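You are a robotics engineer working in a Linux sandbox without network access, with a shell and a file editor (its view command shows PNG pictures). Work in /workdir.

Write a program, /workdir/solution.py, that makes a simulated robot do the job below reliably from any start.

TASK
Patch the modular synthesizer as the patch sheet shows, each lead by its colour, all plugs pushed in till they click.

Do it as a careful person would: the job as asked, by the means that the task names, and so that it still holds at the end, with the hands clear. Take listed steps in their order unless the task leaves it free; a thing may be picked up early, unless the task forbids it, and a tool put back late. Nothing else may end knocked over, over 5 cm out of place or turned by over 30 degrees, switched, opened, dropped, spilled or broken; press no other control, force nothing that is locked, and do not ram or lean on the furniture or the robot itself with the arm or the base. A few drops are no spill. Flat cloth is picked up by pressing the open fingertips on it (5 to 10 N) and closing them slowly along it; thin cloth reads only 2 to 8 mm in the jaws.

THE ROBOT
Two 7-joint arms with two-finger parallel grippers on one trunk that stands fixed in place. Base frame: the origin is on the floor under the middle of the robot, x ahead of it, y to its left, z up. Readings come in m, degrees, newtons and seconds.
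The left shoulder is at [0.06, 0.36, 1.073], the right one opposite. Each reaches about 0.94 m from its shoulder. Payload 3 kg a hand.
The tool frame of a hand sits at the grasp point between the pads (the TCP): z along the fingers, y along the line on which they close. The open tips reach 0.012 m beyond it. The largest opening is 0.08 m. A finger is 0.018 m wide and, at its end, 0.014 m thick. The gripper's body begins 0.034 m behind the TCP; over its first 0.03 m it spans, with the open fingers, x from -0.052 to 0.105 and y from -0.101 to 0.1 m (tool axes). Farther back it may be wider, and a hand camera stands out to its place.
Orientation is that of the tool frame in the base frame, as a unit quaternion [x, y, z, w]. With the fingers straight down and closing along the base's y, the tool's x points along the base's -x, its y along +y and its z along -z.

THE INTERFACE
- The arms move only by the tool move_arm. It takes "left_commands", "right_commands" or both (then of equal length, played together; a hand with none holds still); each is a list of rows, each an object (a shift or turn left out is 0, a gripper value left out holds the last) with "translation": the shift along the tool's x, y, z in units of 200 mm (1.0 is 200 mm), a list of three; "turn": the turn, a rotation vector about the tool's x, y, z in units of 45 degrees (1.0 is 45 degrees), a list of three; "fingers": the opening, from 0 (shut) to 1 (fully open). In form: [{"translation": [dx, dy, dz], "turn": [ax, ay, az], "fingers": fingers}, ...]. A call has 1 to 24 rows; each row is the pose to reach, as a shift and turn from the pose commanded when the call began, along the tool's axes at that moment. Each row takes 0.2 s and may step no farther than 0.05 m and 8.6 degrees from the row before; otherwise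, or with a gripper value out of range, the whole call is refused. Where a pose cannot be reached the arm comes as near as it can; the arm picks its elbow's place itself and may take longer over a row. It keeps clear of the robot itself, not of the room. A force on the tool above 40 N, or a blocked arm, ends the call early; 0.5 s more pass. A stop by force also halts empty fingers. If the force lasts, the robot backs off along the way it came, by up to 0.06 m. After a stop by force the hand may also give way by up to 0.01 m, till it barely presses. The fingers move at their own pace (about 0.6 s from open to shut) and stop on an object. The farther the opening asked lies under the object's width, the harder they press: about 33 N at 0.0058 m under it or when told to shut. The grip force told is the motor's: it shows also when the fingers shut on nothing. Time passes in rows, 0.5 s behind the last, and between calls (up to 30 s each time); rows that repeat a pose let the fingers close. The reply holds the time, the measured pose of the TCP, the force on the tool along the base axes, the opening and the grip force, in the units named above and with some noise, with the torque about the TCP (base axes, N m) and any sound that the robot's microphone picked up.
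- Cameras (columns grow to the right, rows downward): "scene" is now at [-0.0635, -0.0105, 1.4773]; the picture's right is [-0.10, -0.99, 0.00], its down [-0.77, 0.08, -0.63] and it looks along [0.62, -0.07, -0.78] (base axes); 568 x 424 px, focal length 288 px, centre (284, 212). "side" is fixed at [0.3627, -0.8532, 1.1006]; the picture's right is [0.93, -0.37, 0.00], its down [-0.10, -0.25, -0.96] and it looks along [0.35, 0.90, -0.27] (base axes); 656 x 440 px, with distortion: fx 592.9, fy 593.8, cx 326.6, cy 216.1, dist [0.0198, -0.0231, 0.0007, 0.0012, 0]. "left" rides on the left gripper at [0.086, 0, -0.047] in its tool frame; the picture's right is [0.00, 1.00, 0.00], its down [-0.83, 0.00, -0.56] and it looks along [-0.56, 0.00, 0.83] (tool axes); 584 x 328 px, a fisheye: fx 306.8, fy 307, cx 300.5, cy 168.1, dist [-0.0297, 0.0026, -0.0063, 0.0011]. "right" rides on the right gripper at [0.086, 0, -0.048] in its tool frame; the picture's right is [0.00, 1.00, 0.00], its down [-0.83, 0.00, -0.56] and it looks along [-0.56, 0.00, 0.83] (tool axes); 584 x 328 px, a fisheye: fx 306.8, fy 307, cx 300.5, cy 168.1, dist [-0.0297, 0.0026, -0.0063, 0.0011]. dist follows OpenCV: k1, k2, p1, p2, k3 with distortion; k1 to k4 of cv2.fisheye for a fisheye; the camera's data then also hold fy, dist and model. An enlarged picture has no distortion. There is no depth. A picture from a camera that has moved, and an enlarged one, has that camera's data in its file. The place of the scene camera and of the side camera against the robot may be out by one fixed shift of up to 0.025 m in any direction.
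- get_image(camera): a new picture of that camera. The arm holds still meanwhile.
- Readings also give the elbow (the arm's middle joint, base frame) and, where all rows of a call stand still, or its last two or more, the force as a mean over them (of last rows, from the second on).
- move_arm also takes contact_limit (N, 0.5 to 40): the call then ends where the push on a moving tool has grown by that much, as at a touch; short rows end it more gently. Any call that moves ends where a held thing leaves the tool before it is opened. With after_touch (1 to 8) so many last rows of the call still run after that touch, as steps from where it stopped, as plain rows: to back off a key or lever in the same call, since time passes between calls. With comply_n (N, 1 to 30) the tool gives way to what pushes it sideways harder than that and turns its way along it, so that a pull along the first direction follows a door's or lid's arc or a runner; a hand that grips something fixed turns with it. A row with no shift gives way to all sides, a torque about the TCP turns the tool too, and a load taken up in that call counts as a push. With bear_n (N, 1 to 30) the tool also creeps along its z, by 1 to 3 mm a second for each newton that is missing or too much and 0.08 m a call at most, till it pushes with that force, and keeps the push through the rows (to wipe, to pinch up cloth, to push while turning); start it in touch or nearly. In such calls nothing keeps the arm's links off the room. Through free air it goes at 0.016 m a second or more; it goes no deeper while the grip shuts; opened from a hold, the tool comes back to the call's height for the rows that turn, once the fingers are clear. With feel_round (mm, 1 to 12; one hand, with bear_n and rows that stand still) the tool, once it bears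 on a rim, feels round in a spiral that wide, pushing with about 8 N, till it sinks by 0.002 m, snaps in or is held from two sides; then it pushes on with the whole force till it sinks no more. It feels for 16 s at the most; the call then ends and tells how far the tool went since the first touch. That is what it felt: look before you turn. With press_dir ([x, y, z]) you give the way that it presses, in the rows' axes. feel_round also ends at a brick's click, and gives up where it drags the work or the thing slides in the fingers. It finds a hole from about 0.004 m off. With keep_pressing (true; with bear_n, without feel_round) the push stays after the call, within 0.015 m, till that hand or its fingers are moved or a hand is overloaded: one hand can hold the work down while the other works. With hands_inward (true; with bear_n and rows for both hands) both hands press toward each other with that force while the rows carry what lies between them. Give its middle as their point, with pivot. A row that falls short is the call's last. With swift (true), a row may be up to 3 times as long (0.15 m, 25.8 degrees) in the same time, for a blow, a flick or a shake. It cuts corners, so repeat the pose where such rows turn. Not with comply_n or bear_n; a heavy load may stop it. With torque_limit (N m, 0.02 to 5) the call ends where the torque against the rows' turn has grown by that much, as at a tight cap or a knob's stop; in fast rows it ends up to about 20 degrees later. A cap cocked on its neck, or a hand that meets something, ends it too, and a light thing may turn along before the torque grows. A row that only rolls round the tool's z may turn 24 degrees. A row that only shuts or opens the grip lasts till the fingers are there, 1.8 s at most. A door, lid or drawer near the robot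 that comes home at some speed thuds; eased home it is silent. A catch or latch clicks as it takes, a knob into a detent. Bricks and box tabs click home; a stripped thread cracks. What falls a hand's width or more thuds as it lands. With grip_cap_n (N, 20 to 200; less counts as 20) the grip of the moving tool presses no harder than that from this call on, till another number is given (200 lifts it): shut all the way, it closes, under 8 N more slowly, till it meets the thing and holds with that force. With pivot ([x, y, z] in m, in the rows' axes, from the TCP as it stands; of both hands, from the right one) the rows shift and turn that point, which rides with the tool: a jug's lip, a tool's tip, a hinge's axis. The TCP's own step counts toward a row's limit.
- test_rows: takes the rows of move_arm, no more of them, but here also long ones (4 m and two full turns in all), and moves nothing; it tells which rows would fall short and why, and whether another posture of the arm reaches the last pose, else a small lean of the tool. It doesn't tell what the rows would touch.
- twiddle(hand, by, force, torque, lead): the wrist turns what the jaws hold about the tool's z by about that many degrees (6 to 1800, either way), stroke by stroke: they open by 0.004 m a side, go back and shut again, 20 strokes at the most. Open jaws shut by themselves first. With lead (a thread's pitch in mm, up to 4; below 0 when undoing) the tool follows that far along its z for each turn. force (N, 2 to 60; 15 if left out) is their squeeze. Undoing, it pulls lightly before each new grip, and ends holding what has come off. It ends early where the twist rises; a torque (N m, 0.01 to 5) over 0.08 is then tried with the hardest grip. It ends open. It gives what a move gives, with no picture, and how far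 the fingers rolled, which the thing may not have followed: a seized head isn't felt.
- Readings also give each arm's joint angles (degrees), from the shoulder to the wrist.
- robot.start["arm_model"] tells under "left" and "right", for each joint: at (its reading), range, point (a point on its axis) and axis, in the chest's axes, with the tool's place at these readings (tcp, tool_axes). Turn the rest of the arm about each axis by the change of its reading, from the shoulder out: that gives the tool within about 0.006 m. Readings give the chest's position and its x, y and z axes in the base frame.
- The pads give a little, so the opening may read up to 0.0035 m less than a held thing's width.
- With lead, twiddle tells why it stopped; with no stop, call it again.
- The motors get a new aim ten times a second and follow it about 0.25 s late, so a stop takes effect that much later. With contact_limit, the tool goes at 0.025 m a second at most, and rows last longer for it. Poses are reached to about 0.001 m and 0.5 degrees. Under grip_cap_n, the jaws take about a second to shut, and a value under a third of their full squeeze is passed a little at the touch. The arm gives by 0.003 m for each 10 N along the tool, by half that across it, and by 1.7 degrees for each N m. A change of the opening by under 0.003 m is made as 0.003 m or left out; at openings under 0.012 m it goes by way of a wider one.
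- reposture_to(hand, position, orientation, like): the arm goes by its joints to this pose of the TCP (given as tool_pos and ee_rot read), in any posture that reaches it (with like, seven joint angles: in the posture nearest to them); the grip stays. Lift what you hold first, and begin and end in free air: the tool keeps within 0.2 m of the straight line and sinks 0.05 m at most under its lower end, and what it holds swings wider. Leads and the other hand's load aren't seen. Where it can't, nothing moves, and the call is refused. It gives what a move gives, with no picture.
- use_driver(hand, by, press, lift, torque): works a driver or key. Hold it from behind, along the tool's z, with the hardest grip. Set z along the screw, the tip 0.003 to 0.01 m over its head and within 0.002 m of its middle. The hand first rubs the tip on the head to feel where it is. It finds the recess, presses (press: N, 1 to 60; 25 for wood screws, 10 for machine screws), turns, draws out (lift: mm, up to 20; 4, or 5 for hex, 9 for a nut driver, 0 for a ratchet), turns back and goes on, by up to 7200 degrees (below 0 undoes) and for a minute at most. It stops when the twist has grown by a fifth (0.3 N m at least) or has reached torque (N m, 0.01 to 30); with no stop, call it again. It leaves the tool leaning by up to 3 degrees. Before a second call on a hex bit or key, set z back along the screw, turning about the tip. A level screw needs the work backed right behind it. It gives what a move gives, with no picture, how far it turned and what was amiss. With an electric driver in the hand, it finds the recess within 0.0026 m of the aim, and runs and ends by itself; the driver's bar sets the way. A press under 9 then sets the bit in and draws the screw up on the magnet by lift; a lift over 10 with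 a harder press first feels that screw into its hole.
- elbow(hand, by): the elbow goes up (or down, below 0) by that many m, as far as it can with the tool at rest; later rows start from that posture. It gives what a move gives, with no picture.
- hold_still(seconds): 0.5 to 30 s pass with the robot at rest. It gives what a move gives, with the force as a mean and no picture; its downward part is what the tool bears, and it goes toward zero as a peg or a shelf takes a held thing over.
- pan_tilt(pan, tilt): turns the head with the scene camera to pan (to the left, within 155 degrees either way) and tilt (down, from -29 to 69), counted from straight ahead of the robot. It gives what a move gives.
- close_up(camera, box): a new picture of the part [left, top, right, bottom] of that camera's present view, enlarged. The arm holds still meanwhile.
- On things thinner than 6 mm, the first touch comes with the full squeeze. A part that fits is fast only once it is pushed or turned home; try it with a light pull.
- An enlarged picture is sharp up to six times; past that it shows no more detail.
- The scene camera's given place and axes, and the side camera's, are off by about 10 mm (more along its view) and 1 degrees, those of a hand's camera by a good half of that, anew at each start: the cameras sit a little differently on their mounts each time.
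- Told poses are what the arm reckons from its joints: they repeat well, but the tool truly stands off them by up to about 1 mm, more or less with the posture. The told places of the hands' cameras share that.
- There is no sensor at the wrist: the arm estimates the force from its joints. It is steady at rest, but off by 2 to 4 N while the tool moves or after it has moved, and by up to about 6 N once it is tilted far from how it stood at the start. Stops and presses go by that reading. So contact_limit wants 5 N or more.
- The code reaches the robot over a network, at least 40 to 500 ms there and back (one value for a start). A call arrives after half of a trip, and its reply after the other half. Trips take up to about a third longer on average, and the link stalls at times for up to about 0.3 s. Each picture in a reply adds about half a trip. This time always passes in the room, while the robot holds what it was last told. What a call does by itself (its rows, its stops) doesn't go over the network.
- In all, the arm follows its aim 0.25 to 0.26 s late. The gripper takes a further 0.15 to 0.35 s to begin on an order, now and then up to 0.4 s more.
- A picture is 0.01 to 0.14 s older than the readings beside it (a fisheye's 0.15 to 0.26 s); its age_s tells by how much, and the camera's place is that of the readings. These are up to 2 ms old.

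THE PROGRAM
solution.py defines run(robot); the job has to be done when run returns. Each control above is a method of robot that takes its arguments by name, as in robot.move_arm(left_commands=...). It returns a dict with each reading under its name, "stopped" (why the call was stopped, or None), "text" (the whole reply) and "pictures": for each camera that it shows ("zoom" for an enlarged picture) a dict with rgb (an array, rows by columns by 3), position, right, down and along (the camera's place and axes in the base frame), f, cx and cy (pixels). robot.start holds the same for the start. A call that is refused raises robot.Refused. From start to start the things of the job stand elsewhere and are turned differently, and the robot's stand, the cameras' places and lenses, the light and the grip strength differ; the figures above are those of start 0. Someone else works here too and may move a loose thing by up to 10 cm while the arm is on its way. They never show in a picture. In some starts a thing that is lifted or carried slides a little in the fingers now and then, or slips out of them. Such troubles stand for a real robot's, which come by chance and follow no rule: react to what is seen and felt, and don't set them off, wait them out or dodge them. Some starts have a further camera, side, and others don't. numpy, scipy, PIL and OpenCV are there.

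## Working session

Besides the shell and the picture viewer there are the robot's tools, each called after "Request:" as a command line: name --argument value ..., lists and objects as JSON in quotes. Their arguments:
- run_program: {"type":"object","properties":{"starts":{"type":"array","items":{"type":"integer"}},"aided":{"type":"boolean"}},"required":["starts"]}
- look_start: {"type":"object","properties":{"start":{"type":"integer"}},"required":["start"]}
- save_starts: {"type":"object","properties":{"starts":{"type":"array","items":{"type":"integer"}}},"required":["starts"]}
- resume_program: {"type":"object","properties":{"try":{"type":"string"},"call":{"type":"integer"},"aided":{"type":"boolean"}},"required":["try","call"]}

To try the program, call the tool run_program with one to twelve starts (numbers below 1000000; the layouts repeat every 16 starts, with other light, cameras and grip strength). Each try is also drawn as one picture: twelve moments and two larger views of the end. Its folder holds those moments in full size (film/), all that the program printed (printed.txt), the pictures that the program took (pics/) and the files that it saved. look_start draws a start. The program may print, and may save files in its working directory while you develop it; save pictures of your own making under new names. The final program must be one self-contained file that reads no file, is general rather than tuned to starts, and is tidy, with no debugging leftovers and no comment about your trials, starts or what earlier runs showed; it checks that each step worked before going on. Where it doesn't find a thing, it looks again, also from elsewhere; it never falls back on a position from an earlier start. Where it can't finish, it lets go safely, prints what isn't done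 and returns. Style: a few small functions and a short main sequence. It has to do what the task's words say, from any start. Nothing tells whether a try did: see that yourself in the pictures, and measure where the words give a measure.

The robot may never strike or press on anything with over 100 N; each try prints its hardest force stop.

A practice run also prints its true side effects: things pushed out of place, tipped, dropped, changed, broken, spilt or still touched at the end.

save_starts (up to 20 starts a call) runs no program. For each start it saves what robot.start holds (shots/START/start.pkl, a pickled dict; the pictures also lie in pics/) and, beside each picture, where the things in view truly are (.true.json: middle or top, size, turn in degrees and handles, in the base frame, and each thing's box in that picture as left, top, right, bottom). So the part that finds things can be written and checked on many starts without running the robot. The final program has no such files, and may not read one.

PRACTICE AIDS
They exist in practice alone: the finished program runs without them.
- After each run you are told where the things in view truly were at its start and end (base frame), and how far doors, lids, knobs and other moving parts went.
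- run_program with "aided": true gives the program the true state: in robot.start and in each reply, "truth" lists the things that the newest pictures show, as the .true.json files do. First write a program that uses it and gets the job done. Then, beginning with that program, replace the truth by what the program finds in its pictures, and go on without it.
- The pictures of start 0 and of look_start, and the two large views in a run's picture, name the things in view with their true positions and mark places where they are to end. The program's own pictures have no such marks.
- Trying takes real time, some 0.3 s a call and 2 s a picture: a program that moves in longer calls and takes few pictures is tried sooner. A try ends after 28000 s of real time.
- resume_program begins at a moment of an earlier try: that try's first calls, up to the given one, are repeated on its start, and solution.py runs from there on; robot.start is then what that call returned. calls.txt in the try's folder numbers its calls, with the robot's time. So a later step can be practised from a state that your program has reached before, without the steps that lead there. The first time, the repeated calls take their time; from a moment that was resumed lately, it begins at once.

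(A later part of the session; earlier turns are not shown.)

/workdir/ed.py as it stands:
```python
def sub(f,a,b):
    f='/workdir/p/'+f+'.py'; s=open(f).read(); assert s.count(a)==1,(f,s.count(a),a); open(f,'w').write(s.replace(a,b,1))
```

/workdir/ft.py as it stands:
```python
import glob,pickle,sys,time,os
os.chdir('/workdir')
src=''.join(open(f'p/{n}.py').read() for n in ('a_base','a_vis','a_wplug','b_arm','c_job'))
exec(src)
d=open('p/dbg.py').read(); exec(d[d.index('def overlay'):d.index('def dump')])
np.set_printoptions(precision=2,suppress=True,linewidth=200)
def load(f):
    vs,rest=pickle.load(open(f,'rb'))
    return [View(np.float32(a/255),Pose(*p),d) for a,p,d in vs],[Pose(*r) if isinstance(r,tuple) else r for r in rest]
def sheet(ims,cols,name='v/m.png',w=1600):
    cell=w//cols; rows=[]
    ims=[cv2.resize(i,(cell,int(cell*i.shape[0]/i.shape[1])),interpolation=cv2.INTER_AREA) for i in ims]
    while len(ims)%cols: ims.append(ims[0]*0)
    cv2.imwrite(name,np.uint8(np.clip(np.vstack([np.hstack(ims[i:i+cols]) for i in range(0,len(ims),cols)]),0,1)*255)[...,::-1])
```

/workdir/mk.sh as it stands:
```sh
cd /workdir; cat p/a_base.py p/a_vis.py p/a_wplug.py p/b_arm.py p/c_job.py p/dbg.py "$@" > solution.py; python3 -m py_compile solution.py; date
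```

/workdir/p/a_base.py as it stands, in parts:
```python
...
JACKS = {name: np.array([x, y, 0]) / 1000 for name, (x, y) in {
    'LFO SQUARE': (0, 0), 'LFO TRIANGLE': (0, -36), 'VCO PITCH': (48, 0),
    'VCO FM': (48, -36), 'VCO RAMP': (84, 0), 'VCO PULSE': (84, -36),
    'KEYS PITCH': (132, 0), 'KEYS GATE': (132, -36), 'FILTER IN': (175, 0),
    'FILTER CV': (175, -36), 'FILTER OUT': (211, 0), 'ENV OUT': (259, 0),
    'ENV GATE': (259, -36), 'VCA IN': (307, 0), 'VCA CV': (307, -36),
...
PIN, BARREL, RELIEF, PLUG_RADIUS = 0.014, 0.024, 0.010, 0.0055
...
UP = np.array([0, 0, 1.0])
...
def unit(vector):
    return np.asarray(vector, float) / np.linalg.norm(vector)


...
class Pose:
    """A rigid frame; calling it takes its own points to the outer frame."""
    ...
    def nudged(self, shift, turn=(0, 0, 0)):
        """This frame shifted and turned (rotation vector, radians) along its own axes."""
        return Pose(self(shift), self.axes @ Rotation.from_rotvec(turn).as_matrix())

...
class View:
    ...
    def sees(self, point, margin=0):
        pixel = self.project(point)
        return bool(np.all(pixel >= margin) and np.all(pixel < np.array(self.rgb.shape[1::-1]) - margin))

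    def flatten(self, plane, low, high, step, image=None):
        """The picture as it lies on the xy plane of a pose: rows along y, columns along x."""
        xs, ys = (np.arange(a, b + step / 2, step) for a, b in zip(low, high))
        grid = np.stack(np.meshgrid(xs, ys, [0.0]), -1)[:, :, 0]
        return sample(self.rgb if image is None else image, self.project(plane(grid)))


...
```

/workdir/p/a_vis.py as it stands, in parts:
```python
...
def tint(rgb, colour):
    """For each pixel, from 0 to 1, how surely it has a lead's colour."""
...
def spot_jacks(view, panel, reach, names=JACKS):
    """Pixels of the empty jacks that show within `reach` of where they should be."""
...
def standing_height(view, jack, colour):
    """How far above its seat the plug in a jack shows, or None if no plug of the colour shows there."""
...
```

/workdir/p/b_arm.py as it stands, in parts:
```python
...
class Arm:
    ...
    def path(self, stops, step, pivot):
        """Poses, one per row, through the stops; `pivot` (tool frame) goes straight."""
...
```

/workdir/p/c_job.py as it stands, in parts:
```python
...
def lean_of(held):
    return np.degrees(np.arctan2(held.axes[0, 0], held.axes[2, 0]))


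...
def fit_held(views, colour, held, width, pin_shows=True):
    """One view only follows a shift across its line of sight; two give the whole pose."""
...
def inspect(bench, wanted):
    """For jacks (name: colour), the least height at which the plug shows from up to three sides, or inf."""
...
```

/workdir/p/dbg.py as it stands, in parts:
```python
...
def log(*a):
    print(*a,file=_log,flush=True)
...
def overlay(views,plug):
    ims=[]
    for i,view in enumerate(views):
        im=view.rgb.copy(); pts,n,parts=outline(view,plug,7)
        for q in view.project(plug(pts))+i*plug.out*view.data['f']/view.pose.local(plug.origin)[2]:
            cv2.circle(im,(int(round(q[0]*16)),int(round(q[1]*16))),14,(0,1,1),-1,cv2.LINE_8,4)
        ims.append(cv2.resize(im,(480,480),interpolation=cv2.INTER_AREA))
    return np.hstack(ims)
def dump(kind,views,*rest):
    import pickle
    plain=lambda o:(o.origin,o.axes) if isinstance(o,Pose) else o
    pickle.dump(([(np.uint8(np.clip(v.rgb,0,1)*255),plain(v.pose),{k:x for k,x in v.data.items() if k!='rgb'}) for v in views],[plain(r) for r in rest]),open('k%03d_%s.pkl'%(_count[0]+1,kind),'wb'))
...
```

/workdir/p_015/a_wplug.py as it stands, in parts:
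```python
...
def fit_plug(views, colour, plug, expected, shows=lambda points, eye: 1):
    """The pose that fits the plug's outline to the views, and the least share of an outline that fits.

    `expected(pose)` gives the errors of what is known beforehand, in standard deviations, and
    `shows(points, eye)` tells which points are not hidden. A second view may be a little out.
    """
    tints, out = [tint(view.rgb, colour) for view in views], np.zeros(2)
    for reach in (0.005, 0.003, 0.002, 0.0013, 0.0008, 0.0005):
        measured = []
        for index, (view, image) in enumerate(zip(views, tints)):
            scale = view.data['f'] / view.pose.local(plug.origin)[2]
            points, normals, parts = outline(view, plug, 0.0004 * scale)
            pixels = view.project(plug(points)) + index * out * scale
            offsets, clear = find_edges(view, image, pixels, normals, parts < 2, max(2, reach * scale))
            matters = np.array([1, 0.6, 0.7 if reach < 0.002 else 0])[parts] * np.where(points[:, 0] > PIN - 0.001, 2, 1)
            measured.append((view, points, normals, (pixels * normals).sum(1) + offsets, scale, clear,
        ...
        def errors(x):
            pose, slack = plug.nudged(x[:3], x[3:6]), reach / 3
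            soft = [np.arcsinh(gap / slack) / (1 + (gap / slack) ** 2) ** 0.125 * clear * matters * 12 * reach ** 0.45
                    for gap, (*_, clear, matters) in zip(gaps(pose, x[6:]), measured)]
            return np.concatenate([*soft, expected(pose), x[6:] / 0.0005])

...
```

View /workdir/v/m.png

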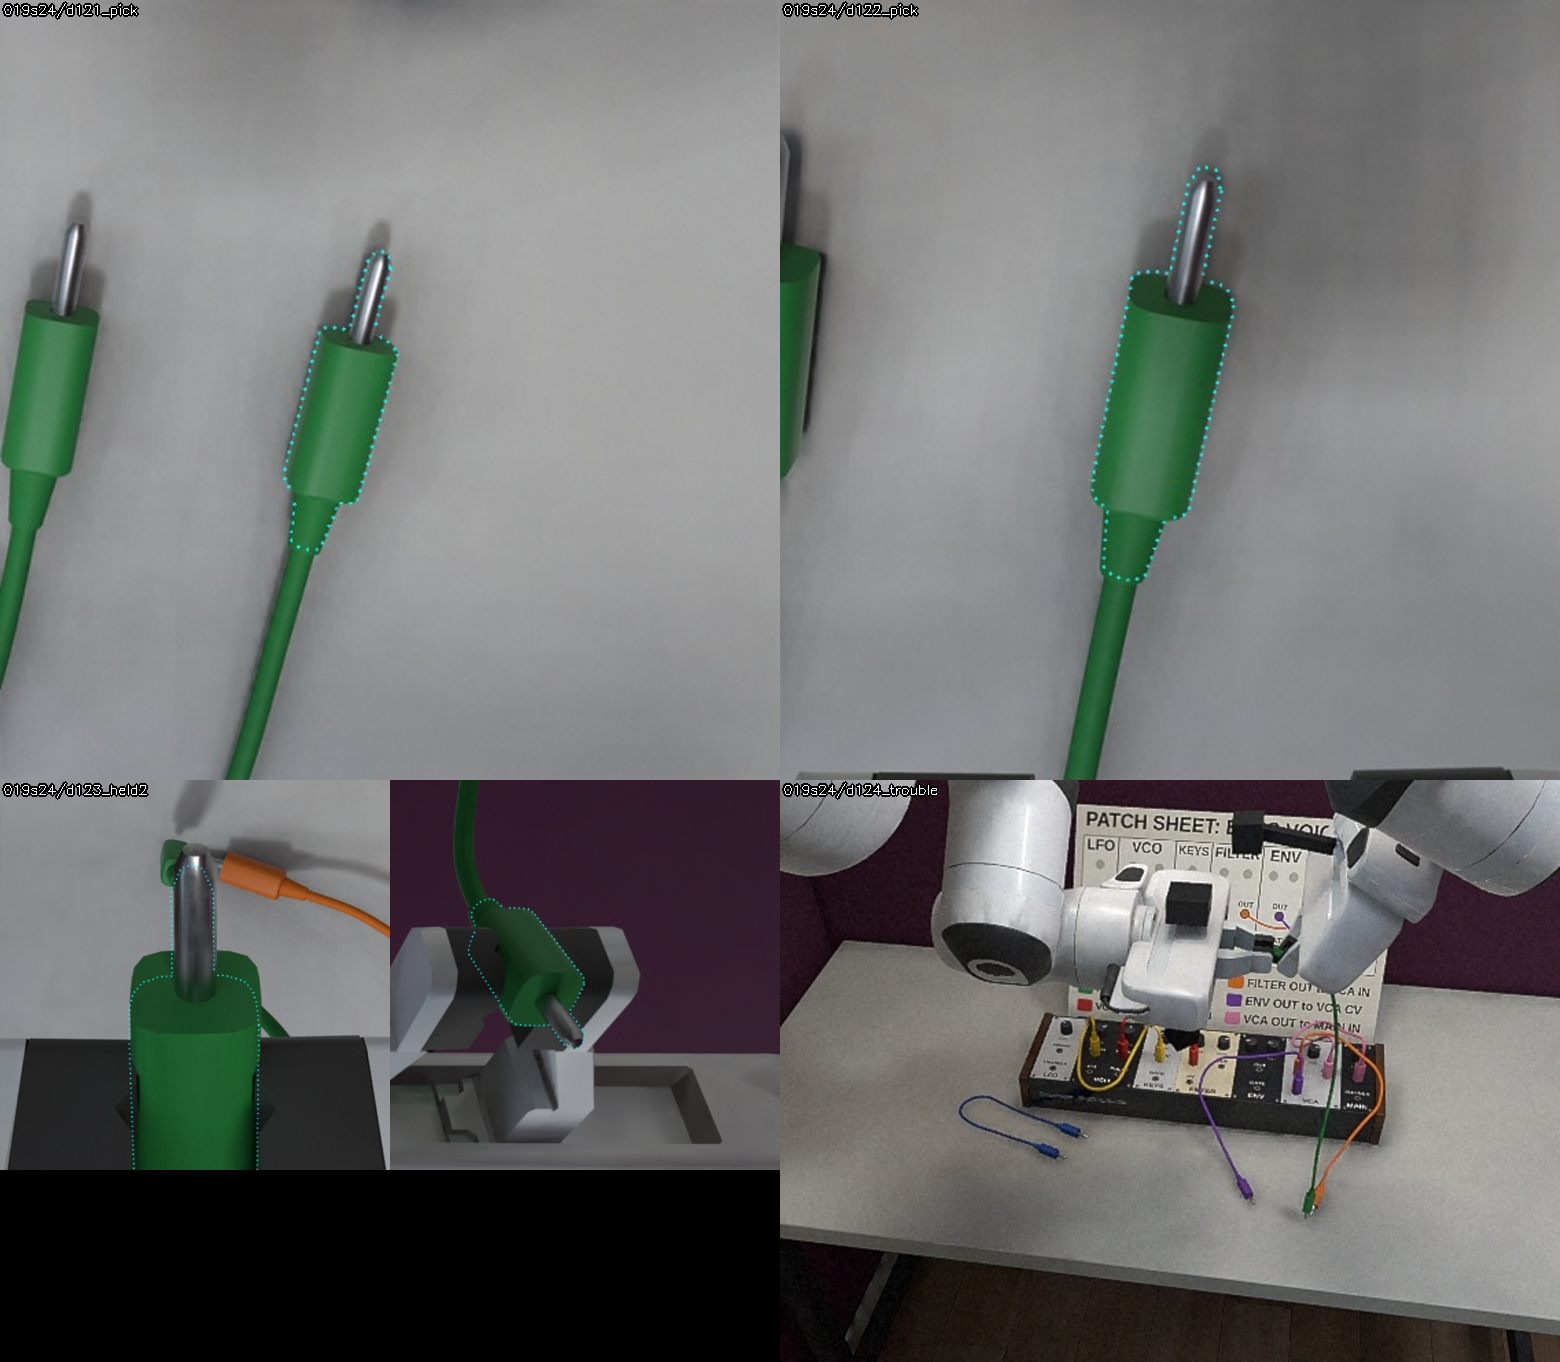

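```bash
cd /workdir && cat > t1.py <<'EOF'
from ft import *
ims=[]
for f in ['019_start24/k043','019_start24/k123','019_start26/k031','019_start26/k082','019_start26/k090','019_start26/k097','019_start27/k003','015_start6/k010']:
    try: views,(colour,held,width,plug)=load(f'runs/{f}_held.pkl')
    except Exception as e: print(f,e); continue
    t=time.time(); p,q=fit_held(views,colour,held,width); print(f,held.origin*1000,round(lean_of(held),1),width,'->',p.origin*1000,round(lean_of(p),1),round(q,2),p.out*1000,round(time.time()-t,1))
    ims.append(overlay(views,p))
    for d in (0.004,-0.004):
        p,q=fit_held(views,colour,held.nudged([d,0,0]),width); print('     ',d,p.origin*1000,round(lean_of(p),1),round(q,2),p.out*1000)
sheet(ims,2)
EOF
python3 t1.py
```

```text
019_start24/k043 [ 9.69 -0.36 19.17] 25.2 0.0104 -> [11.25  1.21 19.62] 22.3 0.26 [-0.16  0.02] 1.8
      0.004 [11.21  1.21 19.67] 22.4 0.25 [-0.23  0.03]
      -0.004 [ 9.81  1.19 15.77] 24.5 0.6 [-0.38 -0.08]
019_start24/k123 [11.19  0.   13.5 ] 75.1 0.0098 -> [ 9.7   0.96 11.05] 75.6 0.31 [-0.97 -0.11] 1.3
      0.004 [10.01  1.02 11.2 ] 75.5 0.4 [-1.19 -0.25]
      -0.004 [ 9.51  0.94 11.03] 75.6 0.3 [-0.89 -0.  ]
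019_start26/k031 [ 9.77  0.48 19.59] 25.0 0.0104 -> [ 8.51  1.29 20.43] 31.4 0.32 [-0.46  0.25] 1.4
      0.004 [ 8.13  1.27 20.46] 28.7 0.37 [-0.53  0.46]
      -0.004 [ 8.57  1.29 20.35] 31.3 0.32 [-0.51  0.24]
019_start26/k082 [ 9.8   0.16 19.14] 25.0 0.0104 -> [ 7.67  1.3  20.52] 25.5 0.55 [-0.6   0.57] 1.2
      0.004 [ 7.97  1.29 20.36] 25.8 0.79 [-1.97  1.79]
      -0.004 [ 7.56  1.3  20.52] 25.0 0.41 [-0.08 -0.02]
019_start26/k090 [ 9.56  0.33 19.05] 25.2 0.0104 -> [ 7.81  1.47 19.61] 31.8 0.26 [-0.4   0.12] 1.7
      0.004 [ 9.03  1.6  23.71] 24.7 0.36 [-0.04 -0.06]
      -0.004 [ 7.88  1.53 19.58] 32.1 0.25 [-0.54  0.13]
019_start26/k097 [ 9.47  0.45 19.71] 25.1 0.0104 -> [ 7.71  1.41 20.4 ] 26.9 0.56 [-1.9   1.63] 1.8
      0.004 [ 7.15  1.42 20.74] 26.1 0.4 [-0.18  0.14]
      -0.004 [ 7.74  1.42 20.4 ] 27.2 0.51 [-1.85  1.52]
019_start27/k003 [10.92  0.   14.44] 74.8 0.0099 -> [11.02 -0.47 12.35] 76.5 0.59 [0.53 0.33] 1.2
      0.004 [11.07 -0.48 12.29] 76.5 0.59 [0.55 0.25]
      -0.004 [10.94 -0.47 12.4 ] 76.5 0.59 [0.52 0.42]
015_start6/k010 [11.83  0.   11.44] 69.6 0.0115 -> [11.6   0.34 10.76] 69.9 0.57 [-0.77 -0.19] 1.5
      0.004 [11.67  0.35 10.68] 69.9 0.58 [-0.76 -0.26]
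      -0.004 [11.54  0.33 10.83] 69.9 0.57 [-0.79 -0.13]
```

View /workdir/v/m.png

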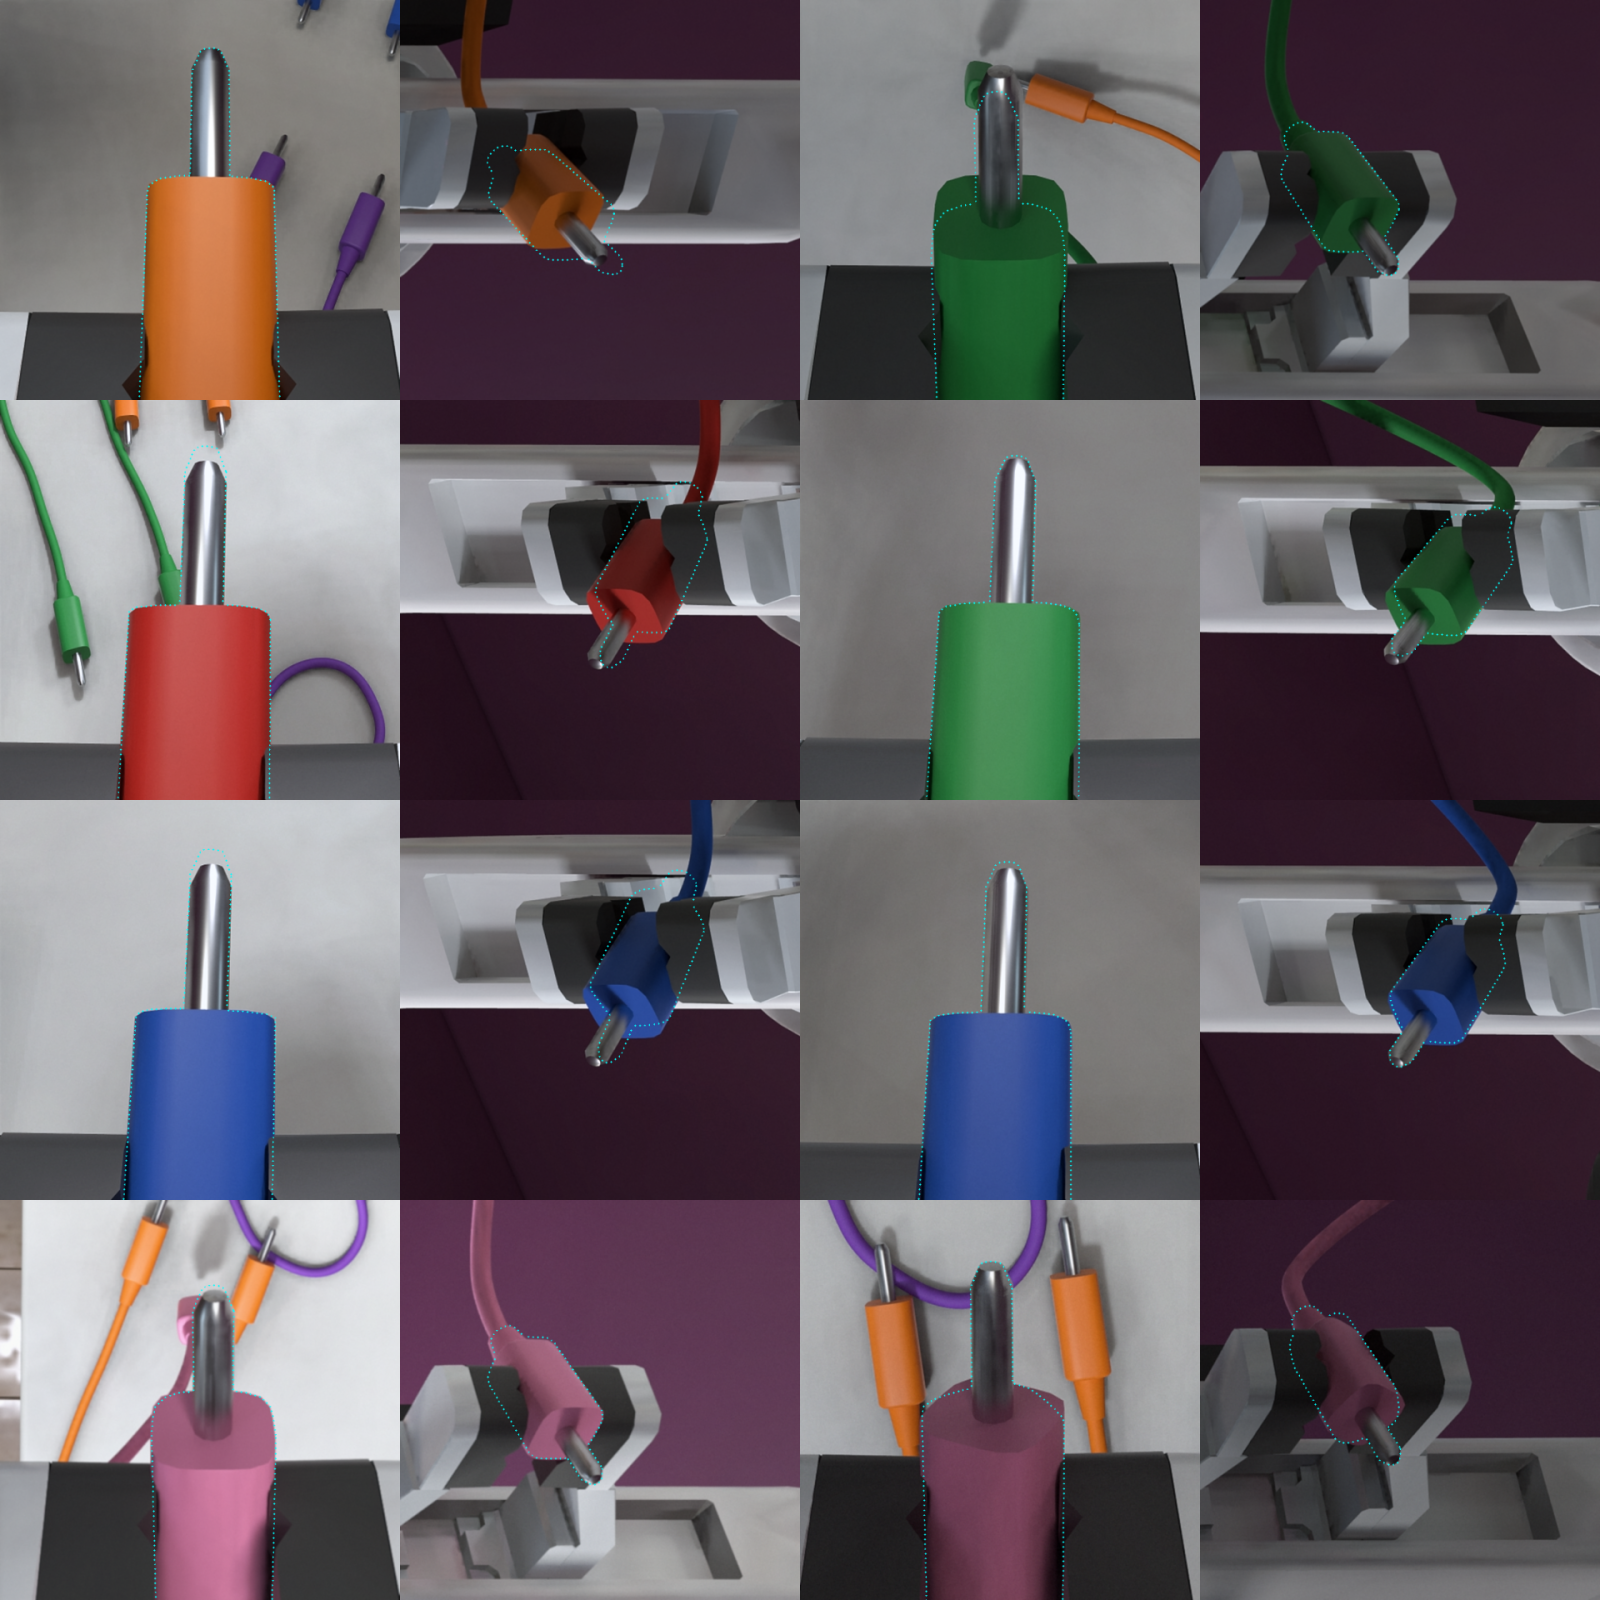

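```bash
cd /workdir && cat > t2.py <<'EOF'
import sys,re
import ft
from ft import *
L=[]
for f in glob.glob('runs/019_*/log.txt'):
    for l in open(f):
        m=re.match(r'show (\d+) held (\S+)',l)
        if m and not l.strip().endswith('[0. 0.]'): L.append((float(m[2]),os.path.dirname(f)+'/k%03d_held.pkl'%int(m[1])))
L.sort(); L=L[:16]
var=sys.argv[1]
src=open('p/a_wplug.py').read()
if 'a' in var: src=src.replace('x[6:] / 0.0005','x[6:] / max(0.0005, reach)')
if 'c' in var: src=src.replace('x[6:] / 0.0005','x[6:] / 0.001').replace('max(0.0005, reach)','max(0.001, reach)')
if 'd' in var: src=src.replace('(0.005, 0.003, 0.002,','(0.005, 0.004, 0.003, 0.0025, 0.002,')
exec(src,ft.__dict__)
out=[]
for q0,f in L:
    views,(colour,held,width,plug)=load(f)
    p,q=ft.fit_held(views,colour,held,width); out.append(q)
    print(var,f[9:21],q0,round(q,2),p.origin*1000,round(lean_of(p),1),p.out*1000)
print(var,np.mean(out))
EOF
(python3 t2.py a > o1.txt &  python3 t2.py ad > o2.txt; wait); cat o1.txt; cut -d' ' -f1,4 o2.txt | tr '\n' ' '; tail -1 o2.txt
```

```text
a start24/k043 0.258 0.72 [11.18  1.19 19.33] 24.5 [-2.09 -1.72]
a start26/k090 0.317 0.76 [ 7.75  1.47 19.11] 26.1 [-2.11  1.98]
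a start26/k031 0.325 0.78 [ 8.38  1.18 19.99] 25.6 [-2.06  1.82]
a start24/k123 0.382 0.66 [11.37  1.03 12.37] 75.8 [-2.12 -0.33]
a start26/k082 0.541 0.82 [ 8.14  1.22 20.17] 25.4 [-2.11  1.69]
a start26/k097 0.557 0.76 [ 7.88  1.32 20.21] 26.0 [-2.13  1.73]
a start27/k003 0.589 0.59 [11.02 -0.47 12.35] 76.4 [0.52 0.34]
a start27/k004 0.604 0.61 [ 9.63 -0.15 19.89] 25.5 [-0.12 -0.17]
a start18/k165 0.607 0.59 [10.39 -1.48 21.64] 21.0 [ 1.45 -1.31]
a start18/k016 0.62 0.68 [ 8.37  0.06 16.61] 63.9 [ 1.03 -0.19]
a start26/k081 0.626 0.68 [13.39  0.67  7.49] 83.1 [-2.2   0.29]
a start20/k107 0.628 0.64 [12.87  0.09  8.11] 87.6 [-1.23  0.16]
a start24/k093 0.638 0.72 [14.51 -0.11  8.54] 85.8 [-1.08  0.4 ]
a start24/k003 0.659 0.65 [10.9   0.96 11.37] 78.0 [-1.79 -0.32]
a start24/k042 0.659 0.66 [12.17  0.96  9.11] 85.6 [-1.83 -0.02]
a start27/k009 0.666 0.74 [10.54 -0.81 17.69] 72.0 [0.3  0.12]
a 0.6911372291234147
ad 0.72 ad 0.76 ad 0.78 ad 0.66 ad 0.82 ad 0.76 ad 0.59 ad 0.61 ad 0.63 ad 0.68 ad 0.68 ad 0.64 ad 0.71 ad 0.65 ad 0.66 ad 0.74 ad ad 0.6924310229969024
```

```bash
cd /workdir && python3 - <<'EOF'
from ed import sub
sub('a_wplug','x[6:] / 0.0005','x[6:] / max(0.0005, reach)')
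EOF
cat > t3.py <<'EOF'
from ft import *
def top_height(view, jack, colour):
    toward, step = unit((view.pose.origin - jack) * [1, 1, 0]), 0.0004
    plane = Pose(jack, np.c_[np.cross(UP, toward), UP, toward])
    wide = view.flatten(plane, [-0.008, 0.02], [0.008, 0.045], step, tint(view.rgb, colour)).sum(1) * step > 0.0095
    if not wide[:8].all(): return None
    return 0.02+np.argmin(np.r_[wide,False])*step-BARREL
R=[]
for f in sorted(glob.glob('runs/*/k*inspect.pkl')):
    (view,),(panel,wanted)=load(f)
    holes=spot_jacks(view,panel,0.002,list(wanted))
    for n,c in wanted.items():
        j=panel(JACKS[n])
        if view.sees(j,40):
            a,b=standing_height(view,j,c),top_height(view,j,c)
            R.append((f,n,np.nan if a is None else a*1000,np.nan if b is None else b*1000,n in holes,view.sees(j+0.04*UP)))
pickle.dump(R,open('R.pkl','wb'))
A=np.array([r[2:] for r in R],float)
print(len(A),'foot<2',(A[:,0]<2).sum(),'foot high',(A[:,0]>=2).sum(),'none',np.isnan(A[:,0]).sum(),'holes',A[:,2].sum(),'holes with plug',(A[:,2]*~np.isnan(A[:,0])).sum())
print('top of seated',np.nanpercentile(A[A[:,0]<2,1],[0,1,5,25,50,75,95,99,100]),np.isnan(A[A[:,0]<2,1]).mean())
for r in R:
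    if r[2]>=2 or (r[4] and not np.isnan(r[2])): print(r[0][5:22],r[1],*np.round(r[2:4],1),r[4])
EOF
python3 t3.py | cut -c1-100 | head -70
```

```text
853 foot<2 473 foot high 93 none 287 holes 206.0 holes with plug 0.0
top of seated [-0.8   0.    0.4   1.2   1.6   2.    2.8   4.67  7.6 ] 0.0824524312896406
017_start1/k024_i VCA OUT 7.6 9.6 False
017_start1/k025_i VCA OUT 7.2 8.8 False
017_start1/k026_i VCA OUT 7.6 9.2 False
017_start2/k023_i VCA OUT 8.0 10.0 False
017_start2/k024_i VCA OUT 8.0 9.6 False
017_start2/k025_i VCA OUT 7.2 9.6 False
019_start18/k096_ FILTER IN 5.2 1.6 False
019_start18/k098_ VCA IN 4.8 nan False
019_start18/k099_ MAIN IN 5.6 1.2 False
019_start18/k101_ KEYS PITCH 6.0 1.6 False
019_start18/k102_ VCA IN 5.6 nan False
019_start18/k103_ ENV OUT 5.6 0.8 False
019_start18/k104_ FILTER OUT 8.8 nan False
019_start18/k105_ MAIN IN 2.4 1.6 False
019_start18/k105_ VCA CV 10.8 2.0 False
019_start18/k178_ VCO PITCH 2.0 6.8 False
019_start18/k185_ FILTER IN 4.8 nan False
019_start18/k187_ VCA IN 4.4 nan False
019_start18/k190_ VCA IN 3.2 nan False
019_start18/k190_ ENV GATE 10.0 2.4 False
019_start18/k192_ FILTER IN 11.2 0.4 False
019_start18/k193_ VCA OUT 6.4 nan False
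019_start20/k119_ KEYS PITCH 3.2 0.8 False
019_start20/k120_ KEYS PITCH 4.4 nan False
019_start20/k122_ VCA IN 2.4 nan False
019_start20/k122_ ENV OUT 3.6 nan False
019_start20/k123_ VCA IN 4.0 nan False
019_start20/k125_ KEYS PITCH 3.6 0.8 False
019_start20/k165_ KEYS PITCH 3.2 nan False
019_start20/k166_ KEYS PITCH 4.8 nan False
019_start20/k168_ VCA IN 2.4 nan False
019_start20/k168_ ENV OUT 4.4 nan False
019_start20/k169_ VCA IN 4.8 nan False
019_start20/k171_ KEYS PITCH 9.6 nan False
019_start22/k132_ KEYS PITCH 8.4 nan False
019_start22/k134_ VCA IN 2.0 nan False
019_start22/k134_ ENV OUT 8.8 nan False
019_start22/k135_ VCA IN 7.2 1.2 False
019_start22/k137_ KEYS PITCH 3.2 nan False
019_start22/k177_ KEYS PITCH 2.8 nan False
019_start22/k178_ KEYS PITCH 8.8 nan False
019_start22/k180_ VCA IN 2.4 nan False
019_start22/k181_ VCA IN 10.4 1.2 False
019_start22/k183_ KEYS PITCH 4.0 nan False
019_start23/k090_ KEYS PITCH 2.0 1.2 False
019_start23/k090_ VCO RAMP 5.6 1.2 False
019_start23/k091_ FILTER IN 4.4 nan False
019_start23/k093_ VCA IN 3.6 nan False
019_start23/k093_ ENV OUT 5.2 1.6 False
019_start23/k094_ VCA IN 5.2 nan False
019_start24/k157_ KEYS PITCH 3.6 0.0 False
019_start24/k158_ KEYS PITCH 3.2 0.8 False
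019_start24/k158_ FILTER IN 8.4 nan False
019_start24/k159_ FILTER IN 3.6 1.6 False
019_start24/k162_ MAIN IN 4.8 1.6 False
019_start24/k168_ VCA OUT 2.8 nan False
019_start24/k173_ VCA IN 7.2 nan False
019_start24/k181_ VCA IN 5.6 nan False
019_start24/k189_ VCA IN 6.0 nan False
019_start24/k197_ VCA IN 5.6 nan False
019_start24/k205_ VCA IN 6.0 nan False
019_start24/k208_ VCA IN 3.2 nan False
019_start24/k241_ KEYS PITCH 2.8 0.0 False
019_start24/k242_ KEYS PITCH 2.4 0.4 False
019_start24/k243_ FILTER IN 2.4 0.8 False
019_start24/k248_ FILTER IN 6.0 1.2 False
019_start26/k102_ KEYS GATE 11.2 1.6 False
019_start26/k103_ FILTER IN 6.0 nan False
```

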